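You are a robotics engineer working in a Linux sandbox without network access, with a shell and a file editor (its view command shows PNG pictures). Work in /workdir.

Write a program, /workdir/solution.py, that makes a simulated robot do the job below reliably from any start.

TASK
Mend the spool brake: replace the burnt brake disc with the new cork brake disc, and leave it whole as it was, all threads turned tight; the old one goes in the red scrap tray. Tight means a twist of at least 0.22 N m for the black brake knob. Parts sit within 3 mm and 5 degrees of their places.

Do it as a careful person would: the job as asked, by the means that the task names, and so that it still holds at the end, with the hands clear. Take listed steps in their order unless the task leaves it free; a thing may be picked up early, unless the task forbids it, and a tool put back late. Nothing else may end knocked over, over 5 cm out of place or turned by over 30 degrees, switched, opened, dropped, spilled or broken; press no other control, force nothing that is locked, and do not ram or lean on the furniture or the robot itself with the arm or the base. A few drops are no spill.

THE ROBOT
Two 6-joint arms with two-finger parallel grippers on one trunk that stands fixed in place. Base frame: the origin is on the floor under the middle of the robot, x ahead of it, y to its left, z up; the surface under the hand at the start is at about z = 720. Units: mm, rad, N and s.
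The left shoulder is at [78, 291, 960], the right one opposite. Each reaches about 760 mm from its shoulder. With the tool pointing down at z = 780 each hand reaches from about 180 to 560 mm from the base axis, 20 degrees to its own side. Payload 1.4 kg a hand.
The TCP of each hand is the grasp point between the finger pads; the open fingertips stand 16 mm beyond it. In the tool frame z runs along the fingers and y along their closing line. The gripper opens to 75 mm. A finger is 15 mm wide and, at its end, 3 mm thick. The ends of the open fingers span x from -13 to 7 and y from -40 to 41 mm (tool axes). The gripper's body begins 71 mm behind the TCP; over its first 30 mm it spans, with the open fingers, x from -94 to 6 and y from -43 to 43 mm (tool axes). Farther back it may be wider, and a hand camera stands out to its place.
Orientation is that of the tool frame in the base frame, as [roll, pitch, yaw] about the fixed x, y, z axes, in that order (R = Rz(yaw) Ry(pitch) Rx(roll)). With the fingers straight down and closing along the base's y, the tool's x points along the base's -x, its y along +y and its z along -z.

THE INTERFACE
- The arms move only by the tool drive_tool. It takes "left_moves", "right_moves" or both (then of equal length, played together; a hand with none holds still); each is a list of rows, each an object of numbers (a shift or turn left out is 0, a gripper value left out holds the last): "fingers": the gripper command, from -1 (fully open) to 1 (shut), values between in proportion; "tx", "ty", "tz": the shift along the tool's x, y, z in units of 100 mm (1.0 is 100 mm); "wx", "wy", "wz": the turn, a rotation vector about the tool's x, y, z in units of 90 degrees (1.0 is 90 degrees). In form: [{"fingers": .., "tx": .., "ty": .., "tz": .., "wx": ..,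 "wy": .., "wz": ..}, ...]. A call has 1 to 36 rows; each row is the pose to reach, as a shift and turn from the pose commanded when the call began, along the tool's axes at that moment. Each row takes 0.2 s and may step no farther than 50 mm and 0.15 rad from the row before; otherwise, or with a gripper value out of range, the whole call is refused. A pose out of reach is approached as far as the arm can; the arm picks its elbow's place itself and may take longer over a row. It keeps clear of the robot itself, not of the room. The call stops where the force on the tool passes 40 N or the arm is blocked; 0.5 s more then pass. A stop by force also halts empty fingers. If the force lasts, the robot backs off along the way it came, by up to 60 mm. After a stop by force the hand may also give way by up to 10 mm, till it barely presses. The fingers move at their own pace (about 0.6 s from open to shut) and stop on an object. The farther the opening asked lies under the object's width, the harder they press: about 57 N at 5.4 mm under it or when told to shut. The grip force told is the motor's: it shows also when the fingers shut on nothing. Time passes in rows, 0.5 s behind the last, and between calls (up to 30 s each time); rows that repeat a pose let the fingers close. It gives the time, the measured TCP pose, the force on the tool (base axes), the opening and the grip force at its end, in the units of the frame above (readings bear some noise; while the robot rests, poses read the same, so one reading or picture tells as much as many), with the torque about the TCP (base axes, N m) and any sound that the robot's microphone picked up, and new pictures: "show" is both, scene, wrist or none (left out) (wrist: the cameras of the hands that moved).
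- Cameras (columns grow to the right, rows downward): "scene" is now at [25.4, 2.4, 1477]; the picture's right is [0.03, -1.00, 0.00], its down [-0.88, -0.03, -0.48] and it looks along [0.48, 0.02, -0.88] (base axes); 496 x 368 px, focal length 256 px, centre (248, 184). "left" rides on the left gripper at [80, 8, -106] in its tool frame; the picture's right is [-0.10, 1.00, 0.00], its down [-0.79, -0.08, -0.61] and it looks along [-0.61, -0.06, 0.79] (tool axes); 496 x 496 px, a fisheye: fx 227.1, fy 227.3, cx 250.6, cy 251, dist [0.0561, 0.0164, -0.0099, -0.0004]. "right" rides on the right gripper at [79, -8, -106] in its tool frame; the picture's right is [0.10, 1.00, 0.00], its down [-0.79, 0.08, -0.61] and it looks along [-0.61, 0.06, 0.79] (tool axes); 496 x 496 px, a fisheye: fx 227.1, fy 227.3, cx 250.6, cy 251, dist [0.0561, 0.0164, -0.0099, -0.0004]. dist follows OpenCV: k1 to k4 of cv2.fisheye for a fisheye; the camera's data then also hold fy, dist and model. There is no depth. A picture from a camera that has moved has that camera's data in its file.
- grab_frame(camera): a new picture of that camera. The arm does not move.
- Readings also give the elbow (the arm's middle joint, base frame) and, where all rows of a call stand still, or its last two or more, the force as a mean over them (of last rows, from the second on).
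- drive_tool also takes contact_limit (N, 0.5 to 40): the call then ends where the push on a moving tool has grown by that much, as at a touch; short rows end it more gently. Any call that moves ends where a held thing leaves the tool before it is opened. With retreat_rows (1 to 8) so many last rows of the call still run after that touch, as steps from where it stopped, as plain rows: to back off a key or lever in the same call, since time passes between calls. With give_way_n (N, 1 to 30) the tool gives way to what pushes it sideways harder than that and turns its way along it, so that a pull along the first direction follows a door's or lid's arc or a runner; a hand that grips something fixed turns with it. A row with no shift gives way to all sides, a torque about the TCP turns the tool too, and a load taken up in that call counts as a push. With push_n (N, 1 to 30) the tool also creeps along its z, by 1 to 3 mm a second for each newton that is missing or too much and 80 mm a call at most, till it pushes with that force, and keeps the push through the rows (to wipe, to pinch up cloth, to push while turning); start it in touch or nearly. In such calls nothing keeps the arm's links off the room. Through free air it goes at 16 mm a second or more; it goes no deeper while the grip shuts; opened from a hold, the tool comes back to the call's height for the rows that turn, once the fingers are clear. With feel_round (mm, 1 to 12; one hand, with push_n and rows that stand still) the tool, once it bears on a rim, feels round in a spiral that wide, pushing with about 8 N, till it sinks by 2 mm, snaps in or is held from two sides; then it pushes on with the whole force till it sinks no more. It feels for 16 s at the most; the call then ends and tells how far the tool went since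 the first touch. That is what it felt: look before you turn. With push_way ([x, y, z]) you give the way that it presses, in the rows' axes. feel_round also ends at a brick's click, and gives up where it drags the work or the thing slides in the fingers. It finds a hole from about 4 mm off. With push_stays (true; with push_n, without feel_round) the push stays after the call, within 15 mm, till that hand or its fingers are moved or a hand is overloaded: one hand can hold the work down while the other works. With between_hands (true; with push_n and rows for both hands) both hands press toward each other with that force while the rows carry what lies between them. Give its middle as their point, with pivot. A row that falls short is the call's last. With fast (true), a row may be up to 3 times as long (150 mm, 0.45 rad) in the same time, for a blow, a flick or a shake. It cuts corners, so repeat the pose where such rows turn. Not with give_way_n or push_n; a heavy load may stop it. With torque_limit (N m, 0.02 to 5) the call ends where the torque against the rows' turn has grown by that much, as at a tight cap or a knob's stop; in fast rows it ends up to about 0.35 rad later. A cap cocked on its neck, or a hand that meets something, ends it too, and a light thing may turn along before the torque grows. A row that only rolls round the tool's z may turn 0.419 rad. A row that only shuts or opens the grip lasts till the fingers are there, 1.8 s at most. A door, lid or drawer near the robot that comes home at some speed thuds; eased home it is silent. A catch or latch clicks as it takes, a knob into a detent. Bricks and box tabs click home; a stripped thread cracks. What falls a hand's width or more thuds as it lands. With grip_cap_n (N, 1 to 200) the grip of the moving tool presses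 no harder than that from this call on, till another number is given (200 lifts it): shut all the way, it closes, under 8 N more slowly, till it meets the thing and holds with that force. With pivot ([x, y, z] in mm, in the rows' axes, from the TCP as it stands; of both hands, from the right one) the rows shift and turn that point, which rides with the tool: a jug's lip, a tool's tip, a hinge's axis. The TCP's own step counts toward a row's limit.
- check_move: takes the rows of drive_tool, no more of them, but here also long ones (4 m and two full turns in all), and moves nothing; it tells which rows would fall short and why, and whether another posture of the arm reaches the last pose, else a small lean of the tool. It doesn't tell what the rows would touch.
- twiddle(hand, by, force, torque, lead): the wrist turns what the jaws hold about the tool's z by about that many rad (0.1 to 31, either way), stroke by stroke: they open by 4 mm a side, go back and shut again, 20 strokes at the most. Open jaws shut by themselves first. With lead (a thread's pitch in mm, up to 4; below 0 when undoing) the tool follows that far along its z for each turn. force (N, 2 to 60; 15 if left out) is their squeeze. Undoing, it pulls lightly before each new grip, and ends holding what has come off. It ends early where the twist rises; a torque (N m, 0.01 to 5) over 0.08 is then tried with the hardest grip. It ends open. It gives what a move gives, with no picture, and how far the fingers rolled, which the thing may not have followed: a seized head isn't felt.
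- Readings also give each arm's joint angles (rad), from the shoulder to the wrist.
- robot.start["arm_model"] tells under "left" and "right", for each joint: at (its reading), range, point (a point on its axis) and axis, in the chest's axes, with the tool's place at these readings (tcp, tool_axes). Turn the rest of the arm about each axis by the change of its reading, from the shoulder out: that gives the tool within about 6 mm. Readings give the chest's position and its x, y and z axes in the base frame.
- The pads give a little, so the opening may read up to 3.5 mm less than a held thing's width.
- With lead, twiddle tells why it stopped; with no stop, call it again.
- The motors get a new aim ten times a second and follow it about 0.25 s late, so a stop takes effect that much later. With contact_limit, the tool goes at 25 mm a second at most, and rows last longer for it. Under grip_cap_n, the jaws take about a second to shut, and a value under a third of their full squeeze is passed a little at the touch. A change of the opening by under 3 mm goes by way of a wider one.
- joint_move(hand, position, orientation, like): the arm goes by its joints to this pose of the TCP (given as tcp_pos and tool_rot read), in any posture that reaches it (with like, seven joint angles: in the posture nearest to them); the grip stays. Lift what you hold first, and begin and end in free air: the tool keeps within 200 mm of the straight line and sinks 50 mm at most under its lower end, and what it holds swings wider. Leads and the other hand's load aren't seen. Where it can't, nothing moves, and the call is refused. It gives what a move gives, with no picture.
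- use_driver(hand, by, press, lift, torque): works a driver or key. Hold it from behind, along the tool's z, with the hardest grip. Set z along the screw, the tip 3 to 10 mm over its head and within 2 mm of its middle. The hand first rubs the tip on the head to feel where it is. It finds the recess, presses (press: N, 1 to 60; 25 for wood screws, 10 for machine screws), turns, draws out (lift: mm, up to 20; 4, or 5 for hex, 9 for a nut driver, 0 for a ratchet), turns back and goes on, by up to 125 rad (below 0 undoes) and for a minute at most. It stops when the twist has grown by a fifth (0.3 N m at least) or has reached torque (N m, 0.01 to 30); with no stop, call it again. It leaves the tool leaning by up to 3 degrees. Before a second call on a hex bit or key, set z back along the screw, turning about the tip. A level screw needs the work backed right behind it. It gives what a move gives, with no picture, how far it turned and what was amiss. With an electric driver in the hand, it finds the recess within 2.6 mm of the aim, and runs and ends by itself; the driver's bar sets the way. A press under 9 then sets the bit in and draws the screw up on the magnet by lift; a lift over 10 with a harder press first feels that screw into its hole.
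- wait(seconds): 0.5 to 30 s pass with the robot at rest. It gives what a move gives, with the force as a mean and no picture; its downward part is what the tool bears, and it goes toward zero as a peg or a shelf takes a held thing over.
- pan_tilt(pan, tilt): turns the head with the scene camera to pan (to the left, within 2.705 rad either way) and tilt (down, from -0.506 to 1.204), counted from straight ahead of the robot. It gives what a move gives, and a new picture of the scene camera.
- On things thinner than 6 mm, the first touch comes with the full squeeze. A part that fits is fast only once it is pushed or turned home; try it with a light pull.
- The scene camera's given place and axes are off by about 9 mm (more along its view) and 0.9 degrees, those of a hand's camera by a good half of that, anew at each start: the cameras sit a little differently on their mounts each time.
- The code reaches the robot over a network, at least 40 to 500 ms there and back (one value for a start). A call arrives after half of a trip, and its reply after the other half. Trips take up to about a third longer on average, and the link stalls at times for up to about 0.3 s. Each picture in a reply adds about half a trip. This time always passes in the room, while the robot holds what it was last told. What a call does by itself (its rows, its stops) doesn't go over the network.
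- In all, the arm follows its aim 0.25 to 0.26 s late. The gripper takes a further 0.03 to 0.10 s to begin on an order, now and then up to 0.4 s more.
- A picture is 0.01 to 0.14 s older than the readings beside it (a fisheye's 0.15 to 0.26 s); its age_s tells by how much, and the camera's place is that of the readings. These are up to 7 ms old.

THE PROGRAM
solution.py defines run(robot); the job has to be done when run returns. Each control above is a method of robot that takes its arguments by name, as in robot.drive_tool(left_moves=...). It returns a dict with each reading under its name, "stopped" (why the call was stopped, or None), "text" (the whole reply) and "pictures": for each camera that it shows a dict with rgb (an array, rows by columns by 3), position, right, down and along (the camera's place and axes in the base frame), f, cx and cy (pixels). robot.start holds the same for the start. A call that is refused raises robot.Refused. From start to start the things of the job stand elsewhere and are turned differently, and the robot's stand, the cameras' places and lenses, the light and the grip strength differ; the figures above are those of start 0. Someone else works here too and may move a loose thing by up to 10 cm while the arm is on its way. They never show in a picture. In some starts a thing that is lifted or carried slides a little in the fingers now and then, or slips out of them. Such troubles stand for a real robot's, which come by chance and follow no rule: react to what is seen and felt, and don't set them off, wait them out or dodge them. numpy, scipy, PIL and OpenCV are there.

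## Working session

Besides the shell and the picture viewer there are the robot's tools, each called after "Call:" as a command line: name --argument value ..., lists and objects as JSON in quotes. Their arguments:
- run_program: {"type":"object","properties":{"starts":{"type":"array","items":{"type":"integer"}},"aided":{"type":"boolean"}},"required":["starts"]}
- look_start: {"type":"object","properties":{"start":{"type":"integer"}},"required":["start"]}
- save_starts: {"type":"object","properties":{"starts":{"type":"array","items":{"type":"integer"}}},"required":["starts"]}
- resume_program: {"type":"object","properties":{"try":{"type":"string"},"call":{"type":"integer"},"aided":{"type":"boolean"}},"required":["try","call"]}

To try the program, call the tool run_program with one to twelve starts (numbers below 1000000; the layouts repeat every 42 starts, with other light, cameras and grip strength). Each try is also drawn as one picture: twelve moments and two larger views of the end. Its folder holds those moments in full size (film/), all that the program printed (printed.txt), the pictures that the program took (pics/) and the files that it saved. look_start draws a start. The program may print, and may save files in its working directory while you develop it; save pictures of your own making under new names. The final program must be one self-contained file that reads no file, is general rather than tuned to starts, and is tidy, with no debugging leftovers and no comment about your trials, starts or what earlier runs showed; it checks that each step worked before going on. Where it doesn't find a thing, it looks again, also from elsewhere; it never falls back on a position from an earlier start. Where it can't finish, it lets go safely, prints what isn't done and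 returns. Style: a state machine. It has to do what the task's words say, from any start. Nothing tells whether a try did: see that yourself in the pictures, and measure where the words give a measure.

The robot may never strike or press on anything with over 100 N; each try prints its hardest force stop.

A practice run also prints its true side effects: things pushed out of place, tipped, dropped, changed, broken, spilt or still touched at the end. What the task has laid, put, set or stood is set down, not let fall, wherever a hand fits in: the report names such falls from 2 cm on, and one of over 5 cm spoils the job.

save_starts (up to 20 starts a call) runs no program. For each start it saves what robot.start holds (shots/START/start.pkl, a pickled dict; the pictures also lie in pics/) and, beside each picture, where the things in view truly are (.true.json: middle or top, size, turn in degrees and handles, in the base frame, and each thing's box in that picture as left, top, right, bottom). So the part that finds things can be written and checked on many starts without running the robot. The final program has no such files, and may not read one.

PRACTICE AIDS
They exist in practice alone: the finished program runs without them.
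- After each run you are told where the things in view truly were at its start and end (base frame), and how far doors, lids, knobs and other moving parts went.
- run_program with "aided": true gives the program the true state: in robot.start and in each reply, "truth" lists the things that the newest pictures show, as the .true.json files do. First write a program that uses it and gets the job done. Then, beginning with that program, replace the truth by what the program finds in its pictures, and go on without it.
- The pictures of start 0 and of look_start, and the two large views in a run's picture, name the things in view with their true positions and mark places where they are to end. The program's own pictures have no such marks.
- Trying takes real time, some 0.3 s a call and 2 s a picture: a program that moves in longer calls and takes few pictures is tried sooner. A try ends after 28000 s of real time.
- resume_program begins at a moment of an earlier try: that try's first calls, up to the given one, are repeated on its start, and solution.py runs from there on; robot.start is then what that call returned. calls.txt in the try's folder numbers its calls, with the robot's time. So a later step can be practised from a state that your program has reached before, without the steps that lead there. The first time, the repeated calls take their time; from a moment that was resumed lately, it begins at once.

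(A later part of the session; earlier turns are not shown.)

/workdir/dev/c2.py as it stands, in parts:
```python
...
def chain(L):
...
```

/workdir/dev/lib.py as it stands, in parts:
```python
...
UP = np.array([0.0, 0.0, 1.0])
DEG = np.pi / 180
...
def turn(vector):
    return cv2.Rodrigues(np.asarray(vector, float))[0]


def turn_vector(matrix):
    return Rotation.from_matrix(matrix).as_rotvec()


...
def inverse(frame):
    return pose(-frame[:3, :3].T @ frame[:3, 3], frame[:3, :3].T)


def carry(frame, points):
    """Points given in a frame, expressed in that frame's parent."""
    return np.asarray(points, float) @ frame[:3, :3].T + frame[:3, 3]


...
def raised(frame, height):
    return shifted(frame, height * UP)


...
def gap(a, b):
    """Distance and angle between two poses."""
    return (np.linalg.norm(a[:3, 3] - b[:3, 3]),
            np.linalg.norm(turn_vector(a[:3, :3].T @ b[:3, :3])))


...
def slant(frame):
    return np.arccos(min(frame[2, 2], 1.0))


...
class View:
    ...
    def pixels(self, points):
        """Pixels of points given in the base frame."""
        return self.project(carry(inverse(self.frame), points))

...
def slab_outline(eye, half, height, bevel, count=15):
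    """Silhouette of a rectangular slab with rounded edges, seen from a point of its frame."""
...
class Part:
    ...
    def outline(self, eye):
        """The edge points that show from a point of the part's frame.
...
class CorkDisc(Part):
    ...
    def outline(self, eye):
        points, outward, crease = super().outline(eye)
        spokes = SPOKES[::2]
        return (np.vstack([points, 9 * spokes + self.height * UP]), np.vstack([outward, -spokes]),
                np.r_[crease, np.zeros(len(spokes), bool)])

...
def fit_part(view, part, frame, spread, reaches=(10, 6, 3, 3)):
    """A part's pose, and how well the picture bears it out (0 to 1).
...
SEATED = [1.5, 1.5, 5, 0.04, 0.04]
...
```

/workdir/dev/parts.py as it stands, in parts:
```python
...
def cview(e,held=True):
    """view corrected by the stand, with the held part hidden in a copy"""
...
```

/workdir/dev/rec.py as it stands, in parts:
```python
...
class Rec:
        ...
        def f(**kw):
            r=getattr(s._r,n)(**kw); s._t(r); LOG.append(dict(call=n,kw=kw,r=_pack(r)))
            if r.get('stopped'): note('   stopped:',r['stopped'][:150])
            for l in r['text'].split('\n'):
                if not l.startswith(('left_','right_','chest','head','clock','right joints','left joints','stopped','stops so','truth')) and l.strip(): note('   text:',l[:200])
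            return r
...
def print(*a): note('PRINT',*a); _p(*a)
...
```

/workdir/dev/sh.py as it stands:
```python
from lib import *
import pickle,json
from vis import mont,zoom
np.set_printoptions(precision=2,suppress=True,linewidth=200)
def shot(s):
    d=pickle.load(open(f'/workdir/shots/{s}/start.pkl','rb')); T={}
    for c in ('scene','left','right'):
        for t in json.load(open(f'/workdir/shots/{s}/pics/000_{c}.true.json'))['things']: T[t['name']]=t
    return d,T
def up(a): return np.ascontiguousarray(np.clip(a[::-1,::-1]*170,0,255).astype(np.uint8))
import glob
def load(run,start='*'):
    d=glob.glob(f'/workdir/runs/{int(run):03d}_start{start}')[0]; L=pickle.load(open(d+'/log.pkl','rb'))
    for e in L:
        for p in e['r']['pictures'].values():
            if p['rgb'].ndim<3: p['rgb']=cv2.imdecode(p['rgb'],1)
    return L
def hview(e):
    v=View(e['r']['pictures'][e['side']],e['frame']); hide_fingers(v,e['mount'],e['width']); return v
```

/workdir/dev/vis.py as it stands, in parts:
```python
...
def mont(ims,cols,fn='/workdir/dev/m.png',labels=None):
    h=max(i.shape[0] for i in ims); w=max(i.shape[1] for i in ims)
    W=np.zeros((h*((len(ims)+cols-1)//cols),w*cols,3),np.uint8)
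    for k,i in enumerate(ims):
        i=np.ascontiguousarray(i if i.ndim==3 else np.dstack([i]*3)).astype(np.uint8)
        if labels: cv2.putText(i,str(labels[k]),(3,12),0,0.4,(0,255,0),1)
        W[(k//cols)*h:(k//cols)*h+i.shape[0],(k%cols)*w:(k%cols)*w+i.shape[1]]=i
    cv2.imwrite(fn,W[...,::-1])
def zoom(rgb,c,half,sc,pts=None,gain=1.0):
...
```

```bash
cd /workdir/runs; awk '$1>=222 && $1<=233' 015_start75/out.txt | cut -c1-160; python - <<'EOF'
import sys; sys.path.insert(0,'/workdir/dev')
from sh import *
L=load(15,75); print([ (i,L[i]['r']['left_width'],L[i]['r']['right_width']) for i in range(226,236)])
L=load(15,64); print([ (i,L[i]['r']['right_width']) for i in range(286,294)])
EOF
echo; awk '$1>=286 && $1<=293' 015_start64/out.txt | cut -c1-160; echo; awk '$1>=128 && $1<=200' 015_start42/out.txt | cut -c1-150
```

```text
222  775   lower cork disc 70.0 [-0.4  2.  70. ] F [-2.  1.  1.] TRUE [0, 2, 68] t4 y-135
223  778   lower cork disc 32 [ 0.3  0.1 32.1] F [-0.2  0.  -1. ] TRUE [0, 0, 30] t4 y-135
226  783   lower cork disc 18 [ 0.2  0.2 21.1] F [-1.6  0.8  3. ] TRUE [0, 0, 20] t5 y-135
228  787   let go cork disc TRUE [0, 0, 18] t0 y-135
228  787   seated cork disc True q0.84 TRUE [0, 0, 18] t0 y-135
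228  787 STATE fit_hub
229  790    part hub q0.95 [  -8.2 -149.9    3.5] slant 1.7 TRUE [-10, -141, 0] t0 y-16
230  792    part hub q0.97 [  -7.6 -147.8    3.2] slant 1.7 TRUE [-10, -141, 0] t0 y-16
231  794    part hub q0.95 [  -7.5 -147.8    3.2] slant 1.7 TRUE [-10, -141, 0] t0 y-16
232  796    part hub q0.96 [  -7.6 -148.     3.2] slant 1.7 TRUE [-10, -141, 0] t0 y-16
233  798    part hub q0.96 [  -7.6 -148.1    3.2] slant 1.7 TRUE [-10, -141, 0] t0 y-16
233  798 TROUBLE the hand does not get over the hub
[(226, 54.8, 75.1), (227, 73.8, 75.1), (228, 73.8, 75.1), (229, 73.8, 75.1), (230, 73.8, 75.1), (231, 73.8, 75.1), (232, 73.8, 75.1), (233, 73.8, 75.1), (234, 73.8, 75.1), (235, 73.8, 75.1)]
[(286, 41.7), (287, 74.8), (288, 74.8), (289, 74.8), (290, 74.8), (291, 74.8), (292, 74.8), (293, 74.8)]

286  855 TROUBLE the arm fell short
288  858 STATE tighten_knob
293  870 TROUBLE the hand does not get over the knob

128  450    part cork disc q0.91 [-83.4 292.5  19.3] slant 2.4 TRUE [-85, 281, 22] t0 y-89
128  450   home miss [-0.  -1.1  1.4] F [-0.1  0.6 -0.3] lag [-2.3 -0.7 -1.4]
129  452    part cork disc q0.91 [-84.  291.8  19.7] slant 2.2 TRUE [-85, 281, 22] t0 y-89
129  452   home miss [-0.8  0.4 -0.5] F [0.2 1.  1. ] lag [-2.5  0.3 -2.4]
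131  455    load cork disc q0.89 w 54.5 [ 1.4 -0.1 17.6] 12.2 at [-87.  291.5  48.7] TRUE [-90, 281, 52] t1 y-89
132  459    load cork disc q0.88 w 54.5 [ 1.8 -0.2 17.2] 12.9 at [ -1.8   1.  101.4] TRUE [0, 2, 102] t1 y-129
133  461    load cork disc q0.87 w 54.5 [ 1.6 -0.2 17.4] 12.7 at [-0.1  0.4 88.8] TRUE [0, 1, 89] t1 y-129
133  461   home miss [ 0.2 -0.3  0.5] F [ 0.4 -0.1  0.2] lag [ 1.5 -1.1  0. ]
134  464   lower cork disc 70.0 [ 2.2 -1.  71.5] F [ 0.3 -0.7  0.4] TRUE [2, -1, 72] t1 y-130
135  466 TROUBLE the arm fell short
136  468 TROUBLE the arm fell short
137  470 STATE fit_cork_disc
138  472    load cork disc q0.89 w 54.5 [ 1.4 -0.2 17.7] 12.6 at [ -2.3   2.  103.4] TRUE [-3, 2, 104] t1 y-130
139  474    load cork disc q0.86 w 54.5 [ 1.4 -0.1 17.7] 12.7 at [ 1.2 -1.3 95.6] TRUE [1, -1, 96] t1 y-130
140  477    load cork disc q0.82 w 54.5 [ 1.7 -0.2 17.3] 12.9 at [-0.2  0.  88. ] TRUE [-1, 0, 88] t1 y-130
140  477   home miss [0.8 1.3 0.7] F [-1.4  1.3  0.2] lag [ 1.3 -0.5 -8. ]
141  479   lower cork disc 70.0 [ 0.8 -2.5 72.2] F [0.4 0.  0.7] TRUE [1, -2, 73] t1 y-130
143  483   lower cork disc 32 [-0.8  0.5 25. ] F [-1.5  0.2 -0.4] TRUE [0, 1, 26] t1 y-129
144  485   lower cork disc 18 [-0.4  0.5 19.1] F [-0.7  0.4  1.1] TRUE [0, 1, 20] t1 y-130
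146  489   let go cork disc TRUE [0, 1, 18] t0 y-130
146  489   seated cork disc True q0.76 TRUE [0, 1, 18] t0 y-130
146  489 STATE fit_hub
147  493    part hub q0.27 [-157.2  -33.2    1. ] slant 2.0 TRUE [-147, -26, 0] t0 y-153
148  495    part hub q0.94 [-152.1  -30.5    1.2] slant 1.1 TRUE [-147, -26, 0] t0 y-153
148  495  route hub left lean 13.0 cost 1 veer 0 to [397.   3.] off [-28.5  23.7  -1.4] [1.6 1.9 3.8] mount True
149  498    part hub q0.96 [-151.8  -30.7    1. ] slant 0.7 TRUE [-147, -26, 0] t0 y-153
149  498   home miss [ 1.5 -1.3 -4.3] F [-1.  -0.2  0.5] lag [ 2.4  0.4 -8. ]
150  500    part hub q0.96 [-151.8  -30.5    1.6] slant 0.7 TRUE [-147, -26, 0] t0 y-153
150  500   home miss [0.  0.1 0.5] F [ 0.1 -0.4  0.3] lag [ 2.5  0.3 -8. ]
152  504    load hub q0.95 w 49.1 [ 4.6 -0.2 30.9] 11.5 at [-154.   -27.1   27.3] TRUE [-149, -23, 26] t1 y-153
153  507    load hub q0.93 w 49.1 [ 4.7 -0.1 31. ] 12.1 at [ -3.9  -0.6 104.7] TRUE [-3, -2, 105] t2 y-134
154  509    load hub q0.92 w 49.1 [ 4.6 -0.1 30.9] 12.1 at [-1.4  2.2 82.2] TRUE [-2, 4, 82] t1 y-134
155  512    load hub q0.93 w 49.1 [ 4.7 -0.1 30.9] 12.2 at [ 1.8 -0.6 94.4] TRUE [2, 1, 94] t1 y-133
156  514    load hub q0.95 w 49.0 [ 4.9 -0.1 31.3] 12.5 at [ 1.6  0.8 91.7] TRUE [1, 2, 92] t0 y-129
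157  517    load hub q0.93 w 49.0 [ 4.8 -0.1 31.4] 12.3 at [-0.2 -0.3 88.6] TRUE [0, 1, 88] t0 y-129
157  517   home miss [-0.6 -0.4  0.7] F [ 0.9 -0.5 -0.4] lag [ 1.9 -0.9 -5.3]
158  519   lower hub 70.0 [ 0.4  0.3 71.1] F [-1.1 -0.3  0. ] TRUE [0, 1, 71] t1 y-129
159  521   lower hub 38 [-0.1 -0.2 37.2] F [-0.4  0.6 -0.5] TRUE [0, 1, 38] t0 y-129
160  523   lower hub 24 [ 0.3 -0.7 24.8] F [-0.2  0.4 -0.1] TRUE [0, 0, 25] t0 y-129
162  527   let go hub TRUE [0, 0, 24] t0 y-129
162  527   seated hub True q0.85 TRUE [0, 0, 24] t0 y-129
162  527 STATE fit_bush
163  530    part bush q0.99 [103.1  95.8  -2.5] slant 2.7 TRUE [99, 90, 0] t0 y-117
163  530  route bush left lean 19.0 cost 3 veer 0 to [397.   3.] off [-27.7  23.8  -1.7] [1.7 2.  3.8] mount True
164  533    part bush q0.98 [103.3  95.   -1.8] slant 2.3 TRUE [99, 90, 0] t0 y-117
165  536    part bush q0.98 [102.5  93.9  -1.7] slant 2.7 TRUE [99, 90, 0] t0 y-117
166  538    part bush q0.99 [102.2  93.4  -1.6] slant 2.6 TRUE [99, 90, 0] t0 y-117
166  538   home miss [-1.9 -1.4  0.9] F [-0.5 -0.4  0.8] lag [ -1.3  -0.7 -11. ]
167  540    part bush q0.98 [101.5  92.4  -1. ] slant 2.9 TRUE [99, 90, 0] t0 y-117
168  542    part bush q0.98 [101.2  92.7  -1.1] slant 2.8 TRUE [99, 90, 0] t0 y-117
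169  545    part bush q0.98 [102.4  93.1  -1.4] slant 2.2 TRUE [99, 90, 0] t0 y-117
170  547    part bush q0.98 [101.9  95.3  -2.7] slant 2.5 TRUE [99, 90, 0] t0 y-117
170  547   home miss [-0.   1.9 -0.3] F [-5.4  1.7  0.6] lag [ 0.4  0.2 -9.9]
172  551    load bush q1.00 w 30.8 [ 4.3 -0.2 22. ] 19.1 at [97.7 93.9 22.5] TRUE [93, 90, 25] t1 y-117
173  554    load bush q0.94 w 30.8 [ 3.3 -0.5 23.5] 18.1 at [ -1.9   1.2 101.5] TRUE [-4, 4, 103] t1 y-134
174  556    load bush q0.96 w 30.8 [ 3.5 -0.5 23.2] 18.7 at [ 2.1 -2.5 97.2] TRUE [1, 1, 99] t2 y-134
175  558    load bush q0.93 w 30.8 [ 3.5 -0.5 23.5] 16.4 at [ 0.  -0.8 88.9] TRUE [-2, 2, 92] t2 y-134
176  560    load bush q0.96 w 30.8 [ 3.7 -0.5 23.1] 16.8 at [-0.   1.  88.9] TRUE [-1, 3, 92] t2 y-134
176  560   home miss [-0.5 -0.7 -0.5] F [ 0.1 -0.5  0.5] lag [ 0.4  0.3 -9.3]
177  562   lower bush 70.0 [-0.4  0.6 69.1] F [ 0.6 -0.6  0.2] TRUE [-1, 3, 72] t2 y-134
178  564   lower bush 60 [ 1.2 -1.9 62.3] F [-0.8 -0.4  0.3] TRUE [0, 1, 65] t2 y-134
180  568   let go bush TRUE [0, 1, 60] t0 y-134
180  568   seated bush False q0.92 TRUE [0, 1, 60] t0 y-134
180  568 TROUBLE the bush is not on its seat
182  571 STATE search
183  573   seated bush False q0.95 TRUE [0, 1, 60] t0 y-134
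183  573 STATE fit_bush
184  576    part bush q0.95 [-5.9 -2.5 66.3] slant 7.0 TRUE [0, 1, 60] t0 y-134
184  576  route bush left lean 19.0 cost 3 veer 0 to [397.   3.] off [-33.6  17.7   2. ] [1.2 1.1 4. ] mount True
185  578    part bush q0.95 [-6.4 -2.3 66.2] slant 6.5 TRUE [0, 1, 60] t0 y-134
185  578   home miss [ 0.2 -3.3  3.2] F [ 2.9 -2.4  0.3] lag [ 2.5  0.1 -3.7]
186  580    part bush q0.86 [-7.5 -4.8 65.1] slant 5.4 TRUE [0, 1, 60] t0 y-134
187  583    part bush q0.88 [-8.5 -4.9 65.7] slant 5.1 TRUE [0, 1, 60] t0 y-134
188  585    part bush q0.89 [-8.  -3.6 66.2] slant 5.7 TRUE [0, 1, 60] t0 y-134
188  585   home miss [ 1.3  0.3 -0.5] F [ 1.  -1.2  1.2] lag [ 0.1 -0.1 -9.2]
190  589    load bush q0.99 w 30.9 [ 1.8 -0.1 27.4] 14.5 at [-7.7 -4.4 89.1] TRUE [-2, 2, 86] t1 y-134
191  591    load bush q0.99 w 30.9 [-0.9 -0.6 30.8] 12.0 at [ -0.4  -3.6 102.2] TRUE [2, 4, 102] t0 y-133
192  593    load bush q0.99 w 30.9 [-1.  -0.6 31.1] 10.8 at [ 2.6  1.  94.7] TRUE [3, 5, 99] t1 y-132
193  595    load bush q0.97 w 30.9 [-0.2 -0.4 30. ] 12.3 at [ 0.1  0.5 91. ] TRUE [-1, 2, 94] t2 y-133
193  595   home miss [-0.8  0.7 -2.4] F [0.8 0.  0.4] lag [ -0.5   0.1 -10.9]
194  597   lower bush 70.0 [ 0.1 -0.8 64.8] F [ 1.  -1.2  0.3] TRUE [-1, 1, 68] t1 y-133
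197  602   lower bush 60 [ 1.1 -1.6 61.9] F [-0.3 -0.3 -0.3] TRUE [0, 1, 65] t0 y-133
199  606   let go bush TRUE [0, 1, 60] t0 y-133
199  606   seated bush False q0.95 TRUE [0, 1, 60] t0 y-133
199  606 TROUBLE the bush is not on its seat
```

```bash
cd /workdir/dev; python - <<'EOF'
from c2 import *
from parts import *
for run,s,idx in ((15,42,(86,87,135,136)),(15,50,(83,)),(15,64,(286,)),(14,42,None)):
    L=load(run,s); C={d['i']:d for d in chain(L)}
    if idx is None: idx=[i for i,e in enumerate(L) if 'out of reach' in e['r']['text']]
    for i in idx:
        t=[l for l in L[i]['r']['text'].split('\n') if 'reach' in l or 'short' in l or 'command' in l]
        print(run,s,i,[x[:330] for x in t],'gap',C[i]['c1'][:3,3]-C[i]['r1'][:3,3],len(C[i]['path']))
L=load(15,42); ims=[]
for i in (178,180,183,184):
    v,D=cview(L[i]); 
    F,q=fit_part(v,bush,raised(L[i]['stand'],60),SEATED); print(i,F[:3,3]-L[i]['stand'][:3,3],slant(F)/DEG,q,turn_vector(D[:3,:3])/DEG)
    seen=inverse(v.frame)@L[i]['stand']; p,_,_=slab_outline(inverse(seen)[:3,3],(70,70),12,2.0)
    pp,_,_=bush.outline(inverse(inverse(v.frame)@F)[:3,3])
    ims.append(zoom(v.rgb,(248,200),160,1.5,[(v.pixels(carry(L[i]['stand'],p)),(0,255,0)),(v.pixels(carry(F,pp)),(0,255,255))],gain=1.3))
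mont(ims,4)
EOF
```

```text
15 42 86 [] gap [-0.85  3.29 55.4 ] 6
15 42 87 [] gap [-18.51  15.79  38.4 ] 5
15 42 135 [] gap [ -1.93   4.97 -11.55] 7
15 42 136 [] gap [-1.35  4.34 28.94] 5
15 50 83 [] gap [ 30.99 -12.74  36.64] 8
15 64 286 [] gap [ 26.43 -16.85   1.5 ] 3
178 [-2.6   2.32 66.37] 2.0715795270348316 0.9463831456672285 [ 0.01  0.13 -0.03]
180 [-1.86  2.18 62.02] 4.913117829137961 0.9186712967791326 [-0.18 -0.11 -0.07]
183 [-2.95  2.67 63.36] 1.842718536761274 0.9467615190881808 [-0.56 -0.98  0.24]
184 [-1.85  2.44 63.32] 6.410947470677187 0.9303434115585156 [ 0.28  0.9  -0.24]
```

View /workdir/dev/m.png

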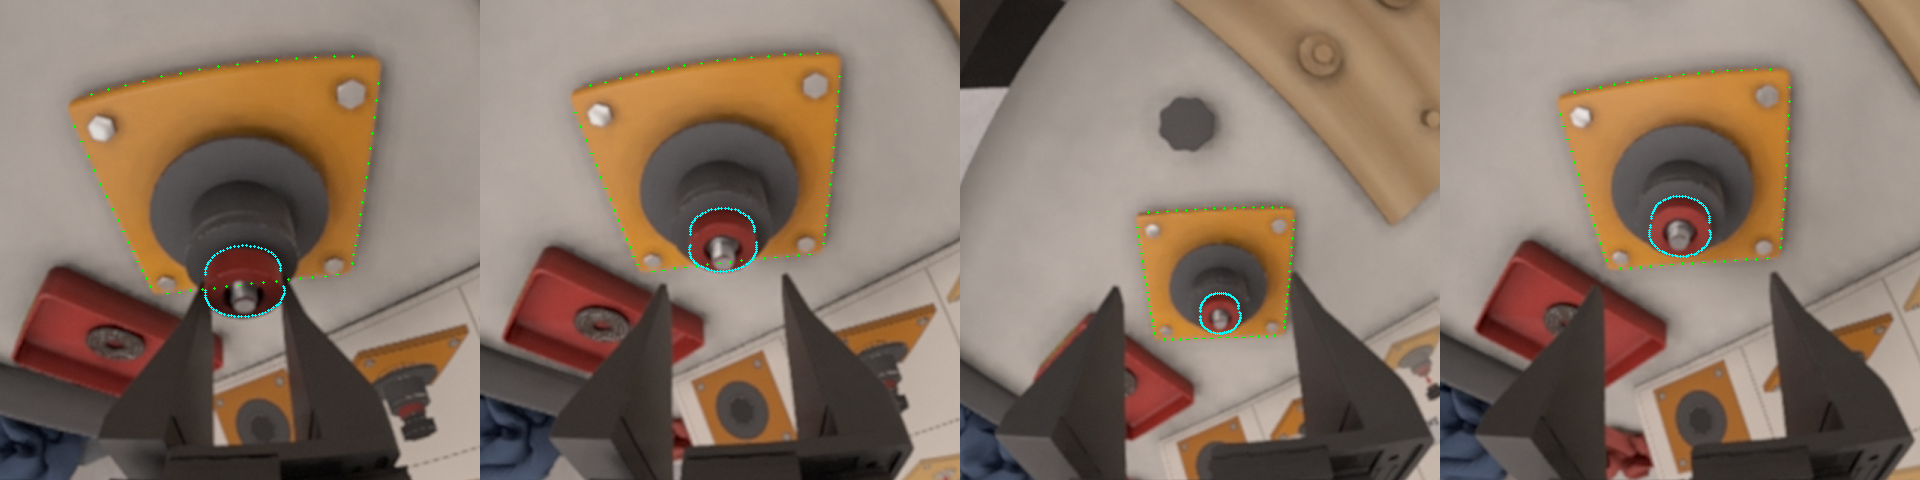

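```bash
cd /workdir/dev; python - <<'EOF'
from c2 import *
from parts import *
np.set_printoptions(precision=1,suppress=True,linewidth=200,sign=' ',floatmode='fixed')
for run,s,idx in ((15,42,range(133,139)),(15,64,range(152,158))):
    L=load(run,s); C={d['i']:d for d in chain(L)}
    for i in idx:
        d=C[i]; T={t['name']:t for t in L[i]['r']['truth']}
        o=[(n[:8],np.array(T[n]['centre'])-np.r_[T['orange spindle stand']['centre'][:2],720],T[n]['tilt']) for n in ('new cork brake disc','grey spool hub') if n in T and 'orange spindle stand' in T and np.hypot(*(np.array(T[n]['centre'])-T['orange spindle stand']['centre'])[:2])<20]
        print(s,i,'dcmd',d['c1'][:3,3]-d['c0'][:3,3],'dread',d['r1'][:3,3]-d['r0'][:3,3],'F',d['F'],'M',np.array(L[i]['r'][d['side']+'_moment'])*100,o)
EOF
awk '$1>=149 && $1<=173' ../runs/015_start64/out.txt | cut -c1-150
```

```text
42 133 dcmd [ -0.2  -1.5 -12.8] dread [ -0.2  -1.1 -12.9] F [ 0.4 -0.1  0.2] M [ 1.0  1.0  2.0] [('new cork', array([  0.0,   1.0,  92.0]), 1)]
42 134 dcmd [  0.2  -0.2 -18.5] dread [  1.9  -1.8 -16.8] F [ 0.3 -0.7  0.4] M [ 3.0  3.0  1.0] [('new cork', array([ 2.0, -1.0, 75.0]), 1)]
42 135 dcmd [ -2.1   1.2 -39.4] dread [-1.8  0.3 -9.2] F [-0.5  0.5  4.2] M [-1.0 -4.0 -4.0] [('new cork', array([  0.0,   0.0,  67.0]), 0)]
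42 136 dcmd [ 0.1 -0.2 18.0] dread [ -0.5   0.4 -22.5] F [ 0.4  0.0 -0.6] M [-3.0 -6.0  2.0] [('new cork', array([  0.0,   1.0,  42.0]), 1)]
42 137 dcmd [-0.0 -0.1 18.0] dread [  0.5   0.8  18.0] F [-0.4 -0.3 -1.2] M [-1.0 -4.0 -1.0] [('new cork', array([  0.0,   1.0,  61.0]), 1)]
42 138 dcmd [ 0.2 -0.1 43.2] dread [-2.6  1.4 46.0] F [ 0.2  1.5 -0.8] M [-1.0  3.0 -5.0] [('new cork', array([ -3.0,   2.0, 107.0]), 1)]
64 152 dcmd [ 3.4  0.3 -5.5] dread [ 2.4  2.8 -3.5] F [ 0.2 -0.1 -0.5] M [ 0.0 -1.0 -1.0] [('new cork', array([  0.0,   0.0,  21.0]), 0), ('grey spo', array([ -1.0,   2.0, 108.0]), 1)]
64 153 dcmd [ 1.2 -2.6 -2.3] dread [ 1.3 -1.0 -3.6] F [ 0.3  0.1 -0.4] M [-1.0  1.0 -2.0] [('new cork', array([  0.0,   0.0,  21.0]), 0), ('grey spo', array([ -1.0,   2.0, 105.0]), 1)]
64 154 dcmd [ 0.9 -2.5  1.2] dread [-2.0 -3.5 -5.2] F [ 0.6  2.3 -0.7] M [-4.0  3.0  1.0] [('new cork', array([  0.0,   0.0,  21.0]), 0), ('grey spo', array([-3.0, -1.0, 99.0]), 1)]
64 155 dcmd [ 3.3  0.3  7.2] dread [ 4.6 -0.8  8.0] F [ 0.3  0.4 -0.5] M [-3.0 -1.0 -2.0] [('new cork', array([  0.0,   0.0,  21.0]), 0), ('grey spo', array([  1.0,  -1.0, 107.0]), 0)]
64 156 dcmd [ -0.3   0.9 -20.2] dread [  0.5   1.7 -14.0] F [-0.2  0.0 -0.3] M [ 1.0 -4.0 -1.0] [('new cork', array([  0.0,   0.0,  21.0]), 0), ('grey spo', array([  3.0,   0.0,  89.0]), 4)]
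64 157 dcmd [-4.7  1.1 13.0] dread [-5.9 -1.9  3.8] F [ 0.4 -0.4 -1.4] M [ 0.0 -3.0  3.0] [('new cork', array([  0.0,   0.0,  21.0]), 0), ('grey spo', array([-3.0, -2.0, 93.0]), 3)]
150  488    load hub q1.00 w 48.0 [ 5.4 -0.  31.2] 12.8 at [-123.2  -96.    25.7] TRUE [-124, -93, 27] t1 y-130
151  491    load hub q0.99 w 48.0 [ 5.2 -0.  31.4] 12.5 at [-3.4 -1.5 94.2] TRUE [-3, -1, 94] t1 y-129
152  494    load hub q0.97 w 48.0 [ 5.2 -0.  31.4] 12.5 at [-1.   2.5 91.2] TRUE [-1, 2, 90] t1 y-129
153  496    load hub q0.98 w 48.0 [ 5.2 -0.1 31.3] 12.6 at [-0.   1.5 87.9] TRUE [-1, 2, 87] t1 y-128
154  498    load hub q1.00 w 48.0 [ 5.2  0.  31.5] 12.8 at [-3.2 -1.1 82.5] TRUE [-3, -1, 81] t1 y-128
155  501    load hub q1.00 w 48.0 [ 5.2 -0.  31.4] 12.5 at [ 1.2 -1.1 90. ] TRUE [1, -1, 89] t0 y-129
155  501   home miss [-1.1  1.  -1.2] F [ 0.3  0.4 -0.5] lag [ 5.8 -0.3 11. ]
156  503 TROUBLE the hub does not slide down the spindle
160  509 STATE search
161  511   seated hub False q0.37 TRUE [-3, -2, 62] t14 y-130
161  511 STATE fit_hub
162  515    part hub q1.00 [ 3.7  1.6 69.7] slant 13.6 TRUE [-3, -2, 62] t14 y-130
162  515  route hub right lean 13.0 cost 1 veer 0 to [465. -17.] off [10.8  4.4  3.1] [-1.5  2.4 -0. ] mount True
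163  517    part hub q0.96 [ 4.2  0.9 70. ] slant 13.6 TRUE [-3, -2, 62] t14 y-130
163  517   home miss [-0.2 -0.9 -5. ] F [-0.3  0.   0.3] lag [ 1.3 -1.9  2.3]
164  520    part hub q0.96 [ 3.8  1.6 70.4] slant 13.7 TRUE [-3, -2, 62] t14 y-130
164  520   home miss [0.4 0.2 0.3] F [ 0.4 -0.3  0.4] lag [ 2.1 -2.3  2.3]
166  523    load hub q0.95 w 47.9 [ 2.8  0.2 30.3] 12.6 at [-0.5 -1.9 93. ] TRUE [-8, -5, 84] t12 y-130
167  526    load hub q0.98 w 47.9 [ 2.7  0.2 30.1] 12.5 at [-5.2  0.2 94.3] TRUE [-9, 1, 89] t1 y-131
168  528    load hub q0.99 w 47.9 [ 2.8  0.2 30.1] 12.4 at [ 0.2  1.2 90.5] TRUE [0, 1, 90] t1 y-131
168  528   home miss [ 0.3 -1.4 -1.7] F [ 0.4 -0.4 -0.1] lag [ 4.6 -1.4  5.3]
169  530   lower hub 70.0 [ 0.6  0.1 70.6] F [ 0.4  0.3 -0.6] TRUE [1, 0, 70] t0 y-132
170  532   lower hub 38 [ 0.3 -0.3 37.4] F [ 0.2  0.1 -0.7] TRUE [0, 0, 37] t1 y-131
171  534   lower hub 24 [ 0.4 -0.4 24.4] F [-0.1  0.5 -0.2] TRUE [0, 0, 24] t0 y-131
173  537   let go hub TRUE [0, 0, 24] t0 y-131
173  537   seated hub True q0.98 TRUE [0, 0, 24] t0 y-131
173  537 STATE fit_bush
```

```bash
cd /workdir/dev; cat > c6.py <<'EOF'
from c2 import *
import sys
np.set_printoptions(precision=1,suppress=True,linewidth=200,sign=' ',floatmode='fixed')
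def rows(run,s):
    S=[]; prev={}
    for d in chain(load(run,s)):
        p=d['c1'][:3,3]; b=np.arctan2(p[1]-(291 if d['side']=='left' else -291),p[0]-78); R=turn(-b*UP)
        l0=R@(d['c0'][:3,3]-d['r0'][:3,3]); l1=R@(d['c1'][:3,3]-d['r1'][:3,3]); dc=R@(d['c1'][:3,3]-d['c0'][:3,3])
        top=max(f[2,3] for f in [d['c0']]+d['path'])-p[2]; ang=gap(d['c0'],d['c1'])[1]/DEG
        kind='other'
        if np.hypot(*dc[:2])<8 and ang<8 and len(d['path'])<14 and abs(d['F'][2])<2.5 and not d['stop']:
            kind='hop' if top>11 and top>-dc[2]+3 else 'down' if dc[2]<-7 else 'up' if dc[2]>7 else 'still' if np.linalg.norm(dc)<.1 else 'small'
        if kind!='still': S.append((kind,prev.get(d['side']),l1-l0,d['i'],l1,dc)); prev[d['side']]=kind
    return S
if __name__=='__main__':
  for s in sys.argv[2:]:
    S=rows(int(sys.argv[1]),int(s))
    for k,pk in (('hop','hop'),('hop','down'),('down','hop'),('down','down'),('down','other'),('hop','other')):
        A=np.array([x[2] for x in S if x[0]==k and x[1]==pk])
        if len(A): print(s,k,'after',pk,len(A),'mean',A.mean(0),'rms',np.sqrt((A**2).mean(0)))
EOF
python c6.py 15 42 64 75 50; python - <<'EOF'
from c6 import *
for x in rows(15,75):
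    if 60<x[3]<85 or 180<x[3]<226: print(x[3],x[0],'dc',x[5],'lag',x[4])
EOF
```

```text
42 hop after hop 25 mean [ 0.1  0.2  0.3] rms [ 0.8  1.0  2.2]
42 hop after down 26 mean [-1.0 -0.1 -1.6] rms [ 1.7  0.7  2.8]
42 down after hop 16 mean [ 0.0  0.1 -0.0] rms [ 0.9  0.7  2.0]
42 down after down 22 mean [-0.6  0.1 -1.5] rms [ 1.3  0.8  3.1]
42 down after other 20 mean [-0.2 -0.4 -0.6] rms [ 1.8  1.0  4.8]
42 hop after other 1 mean [-0.8 -0.7  4.6] rms [ 0.8  0.7  4.6]
64 hop after hop 18 mean [ 0.3 -0.1  0.6] rms [ 1.5  0.9  2.7]
64 hop after down 8 mean [-0.3 -0.3 -0.2] rms [ 0.9  1.4  1.9]
64 down after hop 6 mean [ 0.6 -0.2 -1.1] rms [ 1.1  0.9  2.5]
64 down after down 13 mean [ 0.3 -0.9 -0.3] rms [ 0.9  1.2  1.7]
64 down after other 12 mean [-0.1 -1.3 -2.2] rms [ 1.7  2.3  4.3]
64 hop after other 5 mean [-1.1 -0.6 -2.5] rms [ 1.8  1.4  4.0]
75 hop after hop 26 mean [ 0.3  0.2 -0.2] rms [ 0.9  0.9  1.0]
75 hop after down 18 mean [-0.6 -0.1 -0.8] rms [ 1.4  0.6  1.6]
75 down after hop 13 mean [ 0.4 -0.1  0.3] rms [ 0.8  1.1  1.3]
75 down after down 6 mean [-0.1  0.1 -0.2] rms [ 1.1  0.9  1.5]
75 down after other 6 mean [-0.8 -0.1 -2.9] rms [ 1.8  1.0  3.0]
75 hop after other 3 mean [-1.1 -1.4 -4.2] rms [ 2.0  2.0  6.9]
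50 hop after hop 9 mean [-0.2 -0.3 -0.7] rms [ 0.7  0.7  2.6]
50 hop after down 5 mean [-0.7 -0.1 -1.5] rms [ 1.5  0.5  2.8]
50 down after hop 1 mean [-1.5 -0.5 -6.3] rms [ 1.5  0.5  6.3]
50 down after down 5 mean [-1.2  0.1 -0.8] rms [ 1.5  0.9  1.4]
50 down after other 6 mean [-1.7 -0.4 -2.3] rms [ 2.0  0.7  2.9]
50 hop after other 1 mean [-0.1 -1.0  2.7] rms [ 0.1  1.0  2.7]
62 small dc [-0.3 -0.7 -2.5] lag [ 0.5  2.9 -0.5]
63 down dc [  0.4   2.8 -16.6] lag [-1.1  2.4 -2.0]
64 hop dc [-1.9 -0.3 -1.8] lag [-1.4  2.2 -2.4]
65 other dc [ -0.0   0.0 -14.0] lag [ -1.8   2.4 -11.2]
66 up dc [  0.0   0.0  28.0] lag [ 1.1  2.1  4.2]
67 down dc [ 3.1 -0.2 -7.5] lag [ 0.4  0.6  0.1]
68 hop dc [-1.3 -1.5 -4.3] lag [-0.8  1.0 -0.5]
69 hop dc [-1.6 -1.0 -0.6] lag [-2.5  0.3 -3.4]
70 hop dc [-1.6 -0.8 -3.1] lag [-1.4  0.4 -2.1]
71 other dc [ -0.0   0.0 -14.0] lag [ -3.1   0.7 -12.6]
72 up dc [  0.0   0.0  28.0] lag [ 1.8  0.6  4.7]
73 hop dc [ 4.9  0.4 -6.1] lag [-2.1  1.4 -2.0]
74 hop dc [-4.0  2.5 -6.8] lag [-2.6  2.2 -3.2]
75 small dc [-0.0 -0.0 -5.0] lag [-1.9  1.9 -2.9]
76 other dc [ 0.0  0.0  0.0] lag [-2.2  1.0 -2.2]
77 up dc [ 0.1 -0.2 28.0] lag [  0.1   0.9  18.1]
78 hop dc [ 1.8  0.2 -2.5] lag [-2.1 -1.9 10.6]
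79 down dc [-2.1 -2.9 -8.2] lag [-1.5 -2.5  9.8]
80 hop dc [ 0.5 -1.6 -0.6] lag [-3.0 -3.7  9.4]
81 hop dc [-1.8 -1.4 -0.3] lag [-2.3 -4.0  9.9]
82 hop dc [-1.9  0.7 -0.0] lag [-1.1 -2.9  9.3]
83 other dc [  0.1   0.1 -14.0] lag [-1.0 -2.8 -0.8]
84 up dc [-0.2 -0.2 28.0] lag [ 0.1 -3.8 17.1]
181 down dc [  4.2  -3.2 -30.3] lag [ 11.3 -23.1  60.8]
182 hop dc [-4.2  0.1 -3.1] lag [ 12.0 -22.7  60.9]
183 down dc [  1.1   0.8 -16.5] lag [ 12.0 -22.6  61.8]
185 up dc [  0.2   0.2  45.0] lag [ 15.0 -22.9  68.0]
186 other dc [112.6  62.8 -51.4] lag [ 10.8 -27.5  61.0]
187 other dc [ 11.0  -2.4 -62.8] lag [  8.4 -26.4  53.6]
189 up dc [  0.2   0.1  36.5] lag [ 10.1 -26.8  67.4]
190 other dc [-112.4  -82.7   82.8] lag [ 14.4 -23.3  66.6]
191 down dc [  3.8   0.0 -39.8] lag [ 14.3 -23.1  62.3]
192 down dc [ -0.2   0.2 -36.7] lag [ 14.5 -23.8  63.3]
194 up dc [  0.4   0.3  81.0] lag [ 17.1 -23.3  70.5]
195 other dc [  84.9 -115.1  -57.6] lag [ 20.4 -19.9  64.6]
196 other dc [  2.2  -0.8 -54.9] lag [ 17.3 -18.5  54.1]
198 up dc [  0.2   0.3  52.0] lag [ 22.2 -18.6  68.8]
199 other dc [-54.8 136.1  56.1] lag [ 12.6 -21.8  65.8]
200 down dc [  2.9   4.5 -75.6] lag [ 11.2 -23.2  62.6]
201 down dc [ -1.0  -2.0 -20.6] lag [ 13.5 -24.5  62.9]
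202 hop dc [ 2.5 -2.2  0.5] lag [ 12.7 -24.1  62.2]
204 up dc [  0.4   0.3  87.0] lag [ 15.7 -23.5  67.7]
205 other dc [214.6 -30.6 -53.7] lag [ 14.7 -24.8  61.0]
206 other dc [ -6.4 -19.4 -53.5] lag [  8.0 -22.2  49.7]
207 other dc [ 0.0  0.0  0.0] lag [  8.5 -23.0  51.6]
208 up dc [  0.2   0.2  37.5] lag [ 15.9 -21.8  69.3]
210 up dc [  0.4   0.4  90.8] lag [ 18.7 -22.4  70.1]
211 other dc [-173.6  -12.8   41.7] lag [ 16.9 -21.5  64.8]
212 other dc [ -26.9  351.2 -105.4] lag [-11.5 -24.0  62.6]
213 other dc [-5.3  3.7 -1.5] lag [-13.2 -23.3  64.8]
214 down dc [  0.5  -2.2 -22.0] lag [-10.6 -25.0  63.8]
215 down dc [  1.7  -2.5 -18.6] lag [-11.2 -23.7  65.1]
217 up dc [ 0.2 -0.1 34.0] lag [-10.3 -23.5  69.1]
218 other dc [ 284.6 -122.4   47.9] lag [ 14.2 -24.5  65.7]
219 down dc [ -6.8  -3.2 -15.3] lag [ 13.3 -23.9  63.2]
220 hop dc [-1.6  1.0 -2.8] lag [ 14.2 -22.6  63.2]
221 hop dc [ 1.7  2.7 -0.5] lag [ 14.5 -22.6  63.0]
222 down dc [  0.5   0.4 -19.3] lag [ 15.5 -24.1  62.6]
223 down dc [  1.0  -1.8 -37.9] lag [ 14.9 -23.8  62.6]
224 down dc [ -0.4  -0.2 -14.1] lag [ 14.6 -23.1  59.6]
225 small dc [-0.1 -0.1 -3.2] lag [ 14.6 -23.3  56.6]
```

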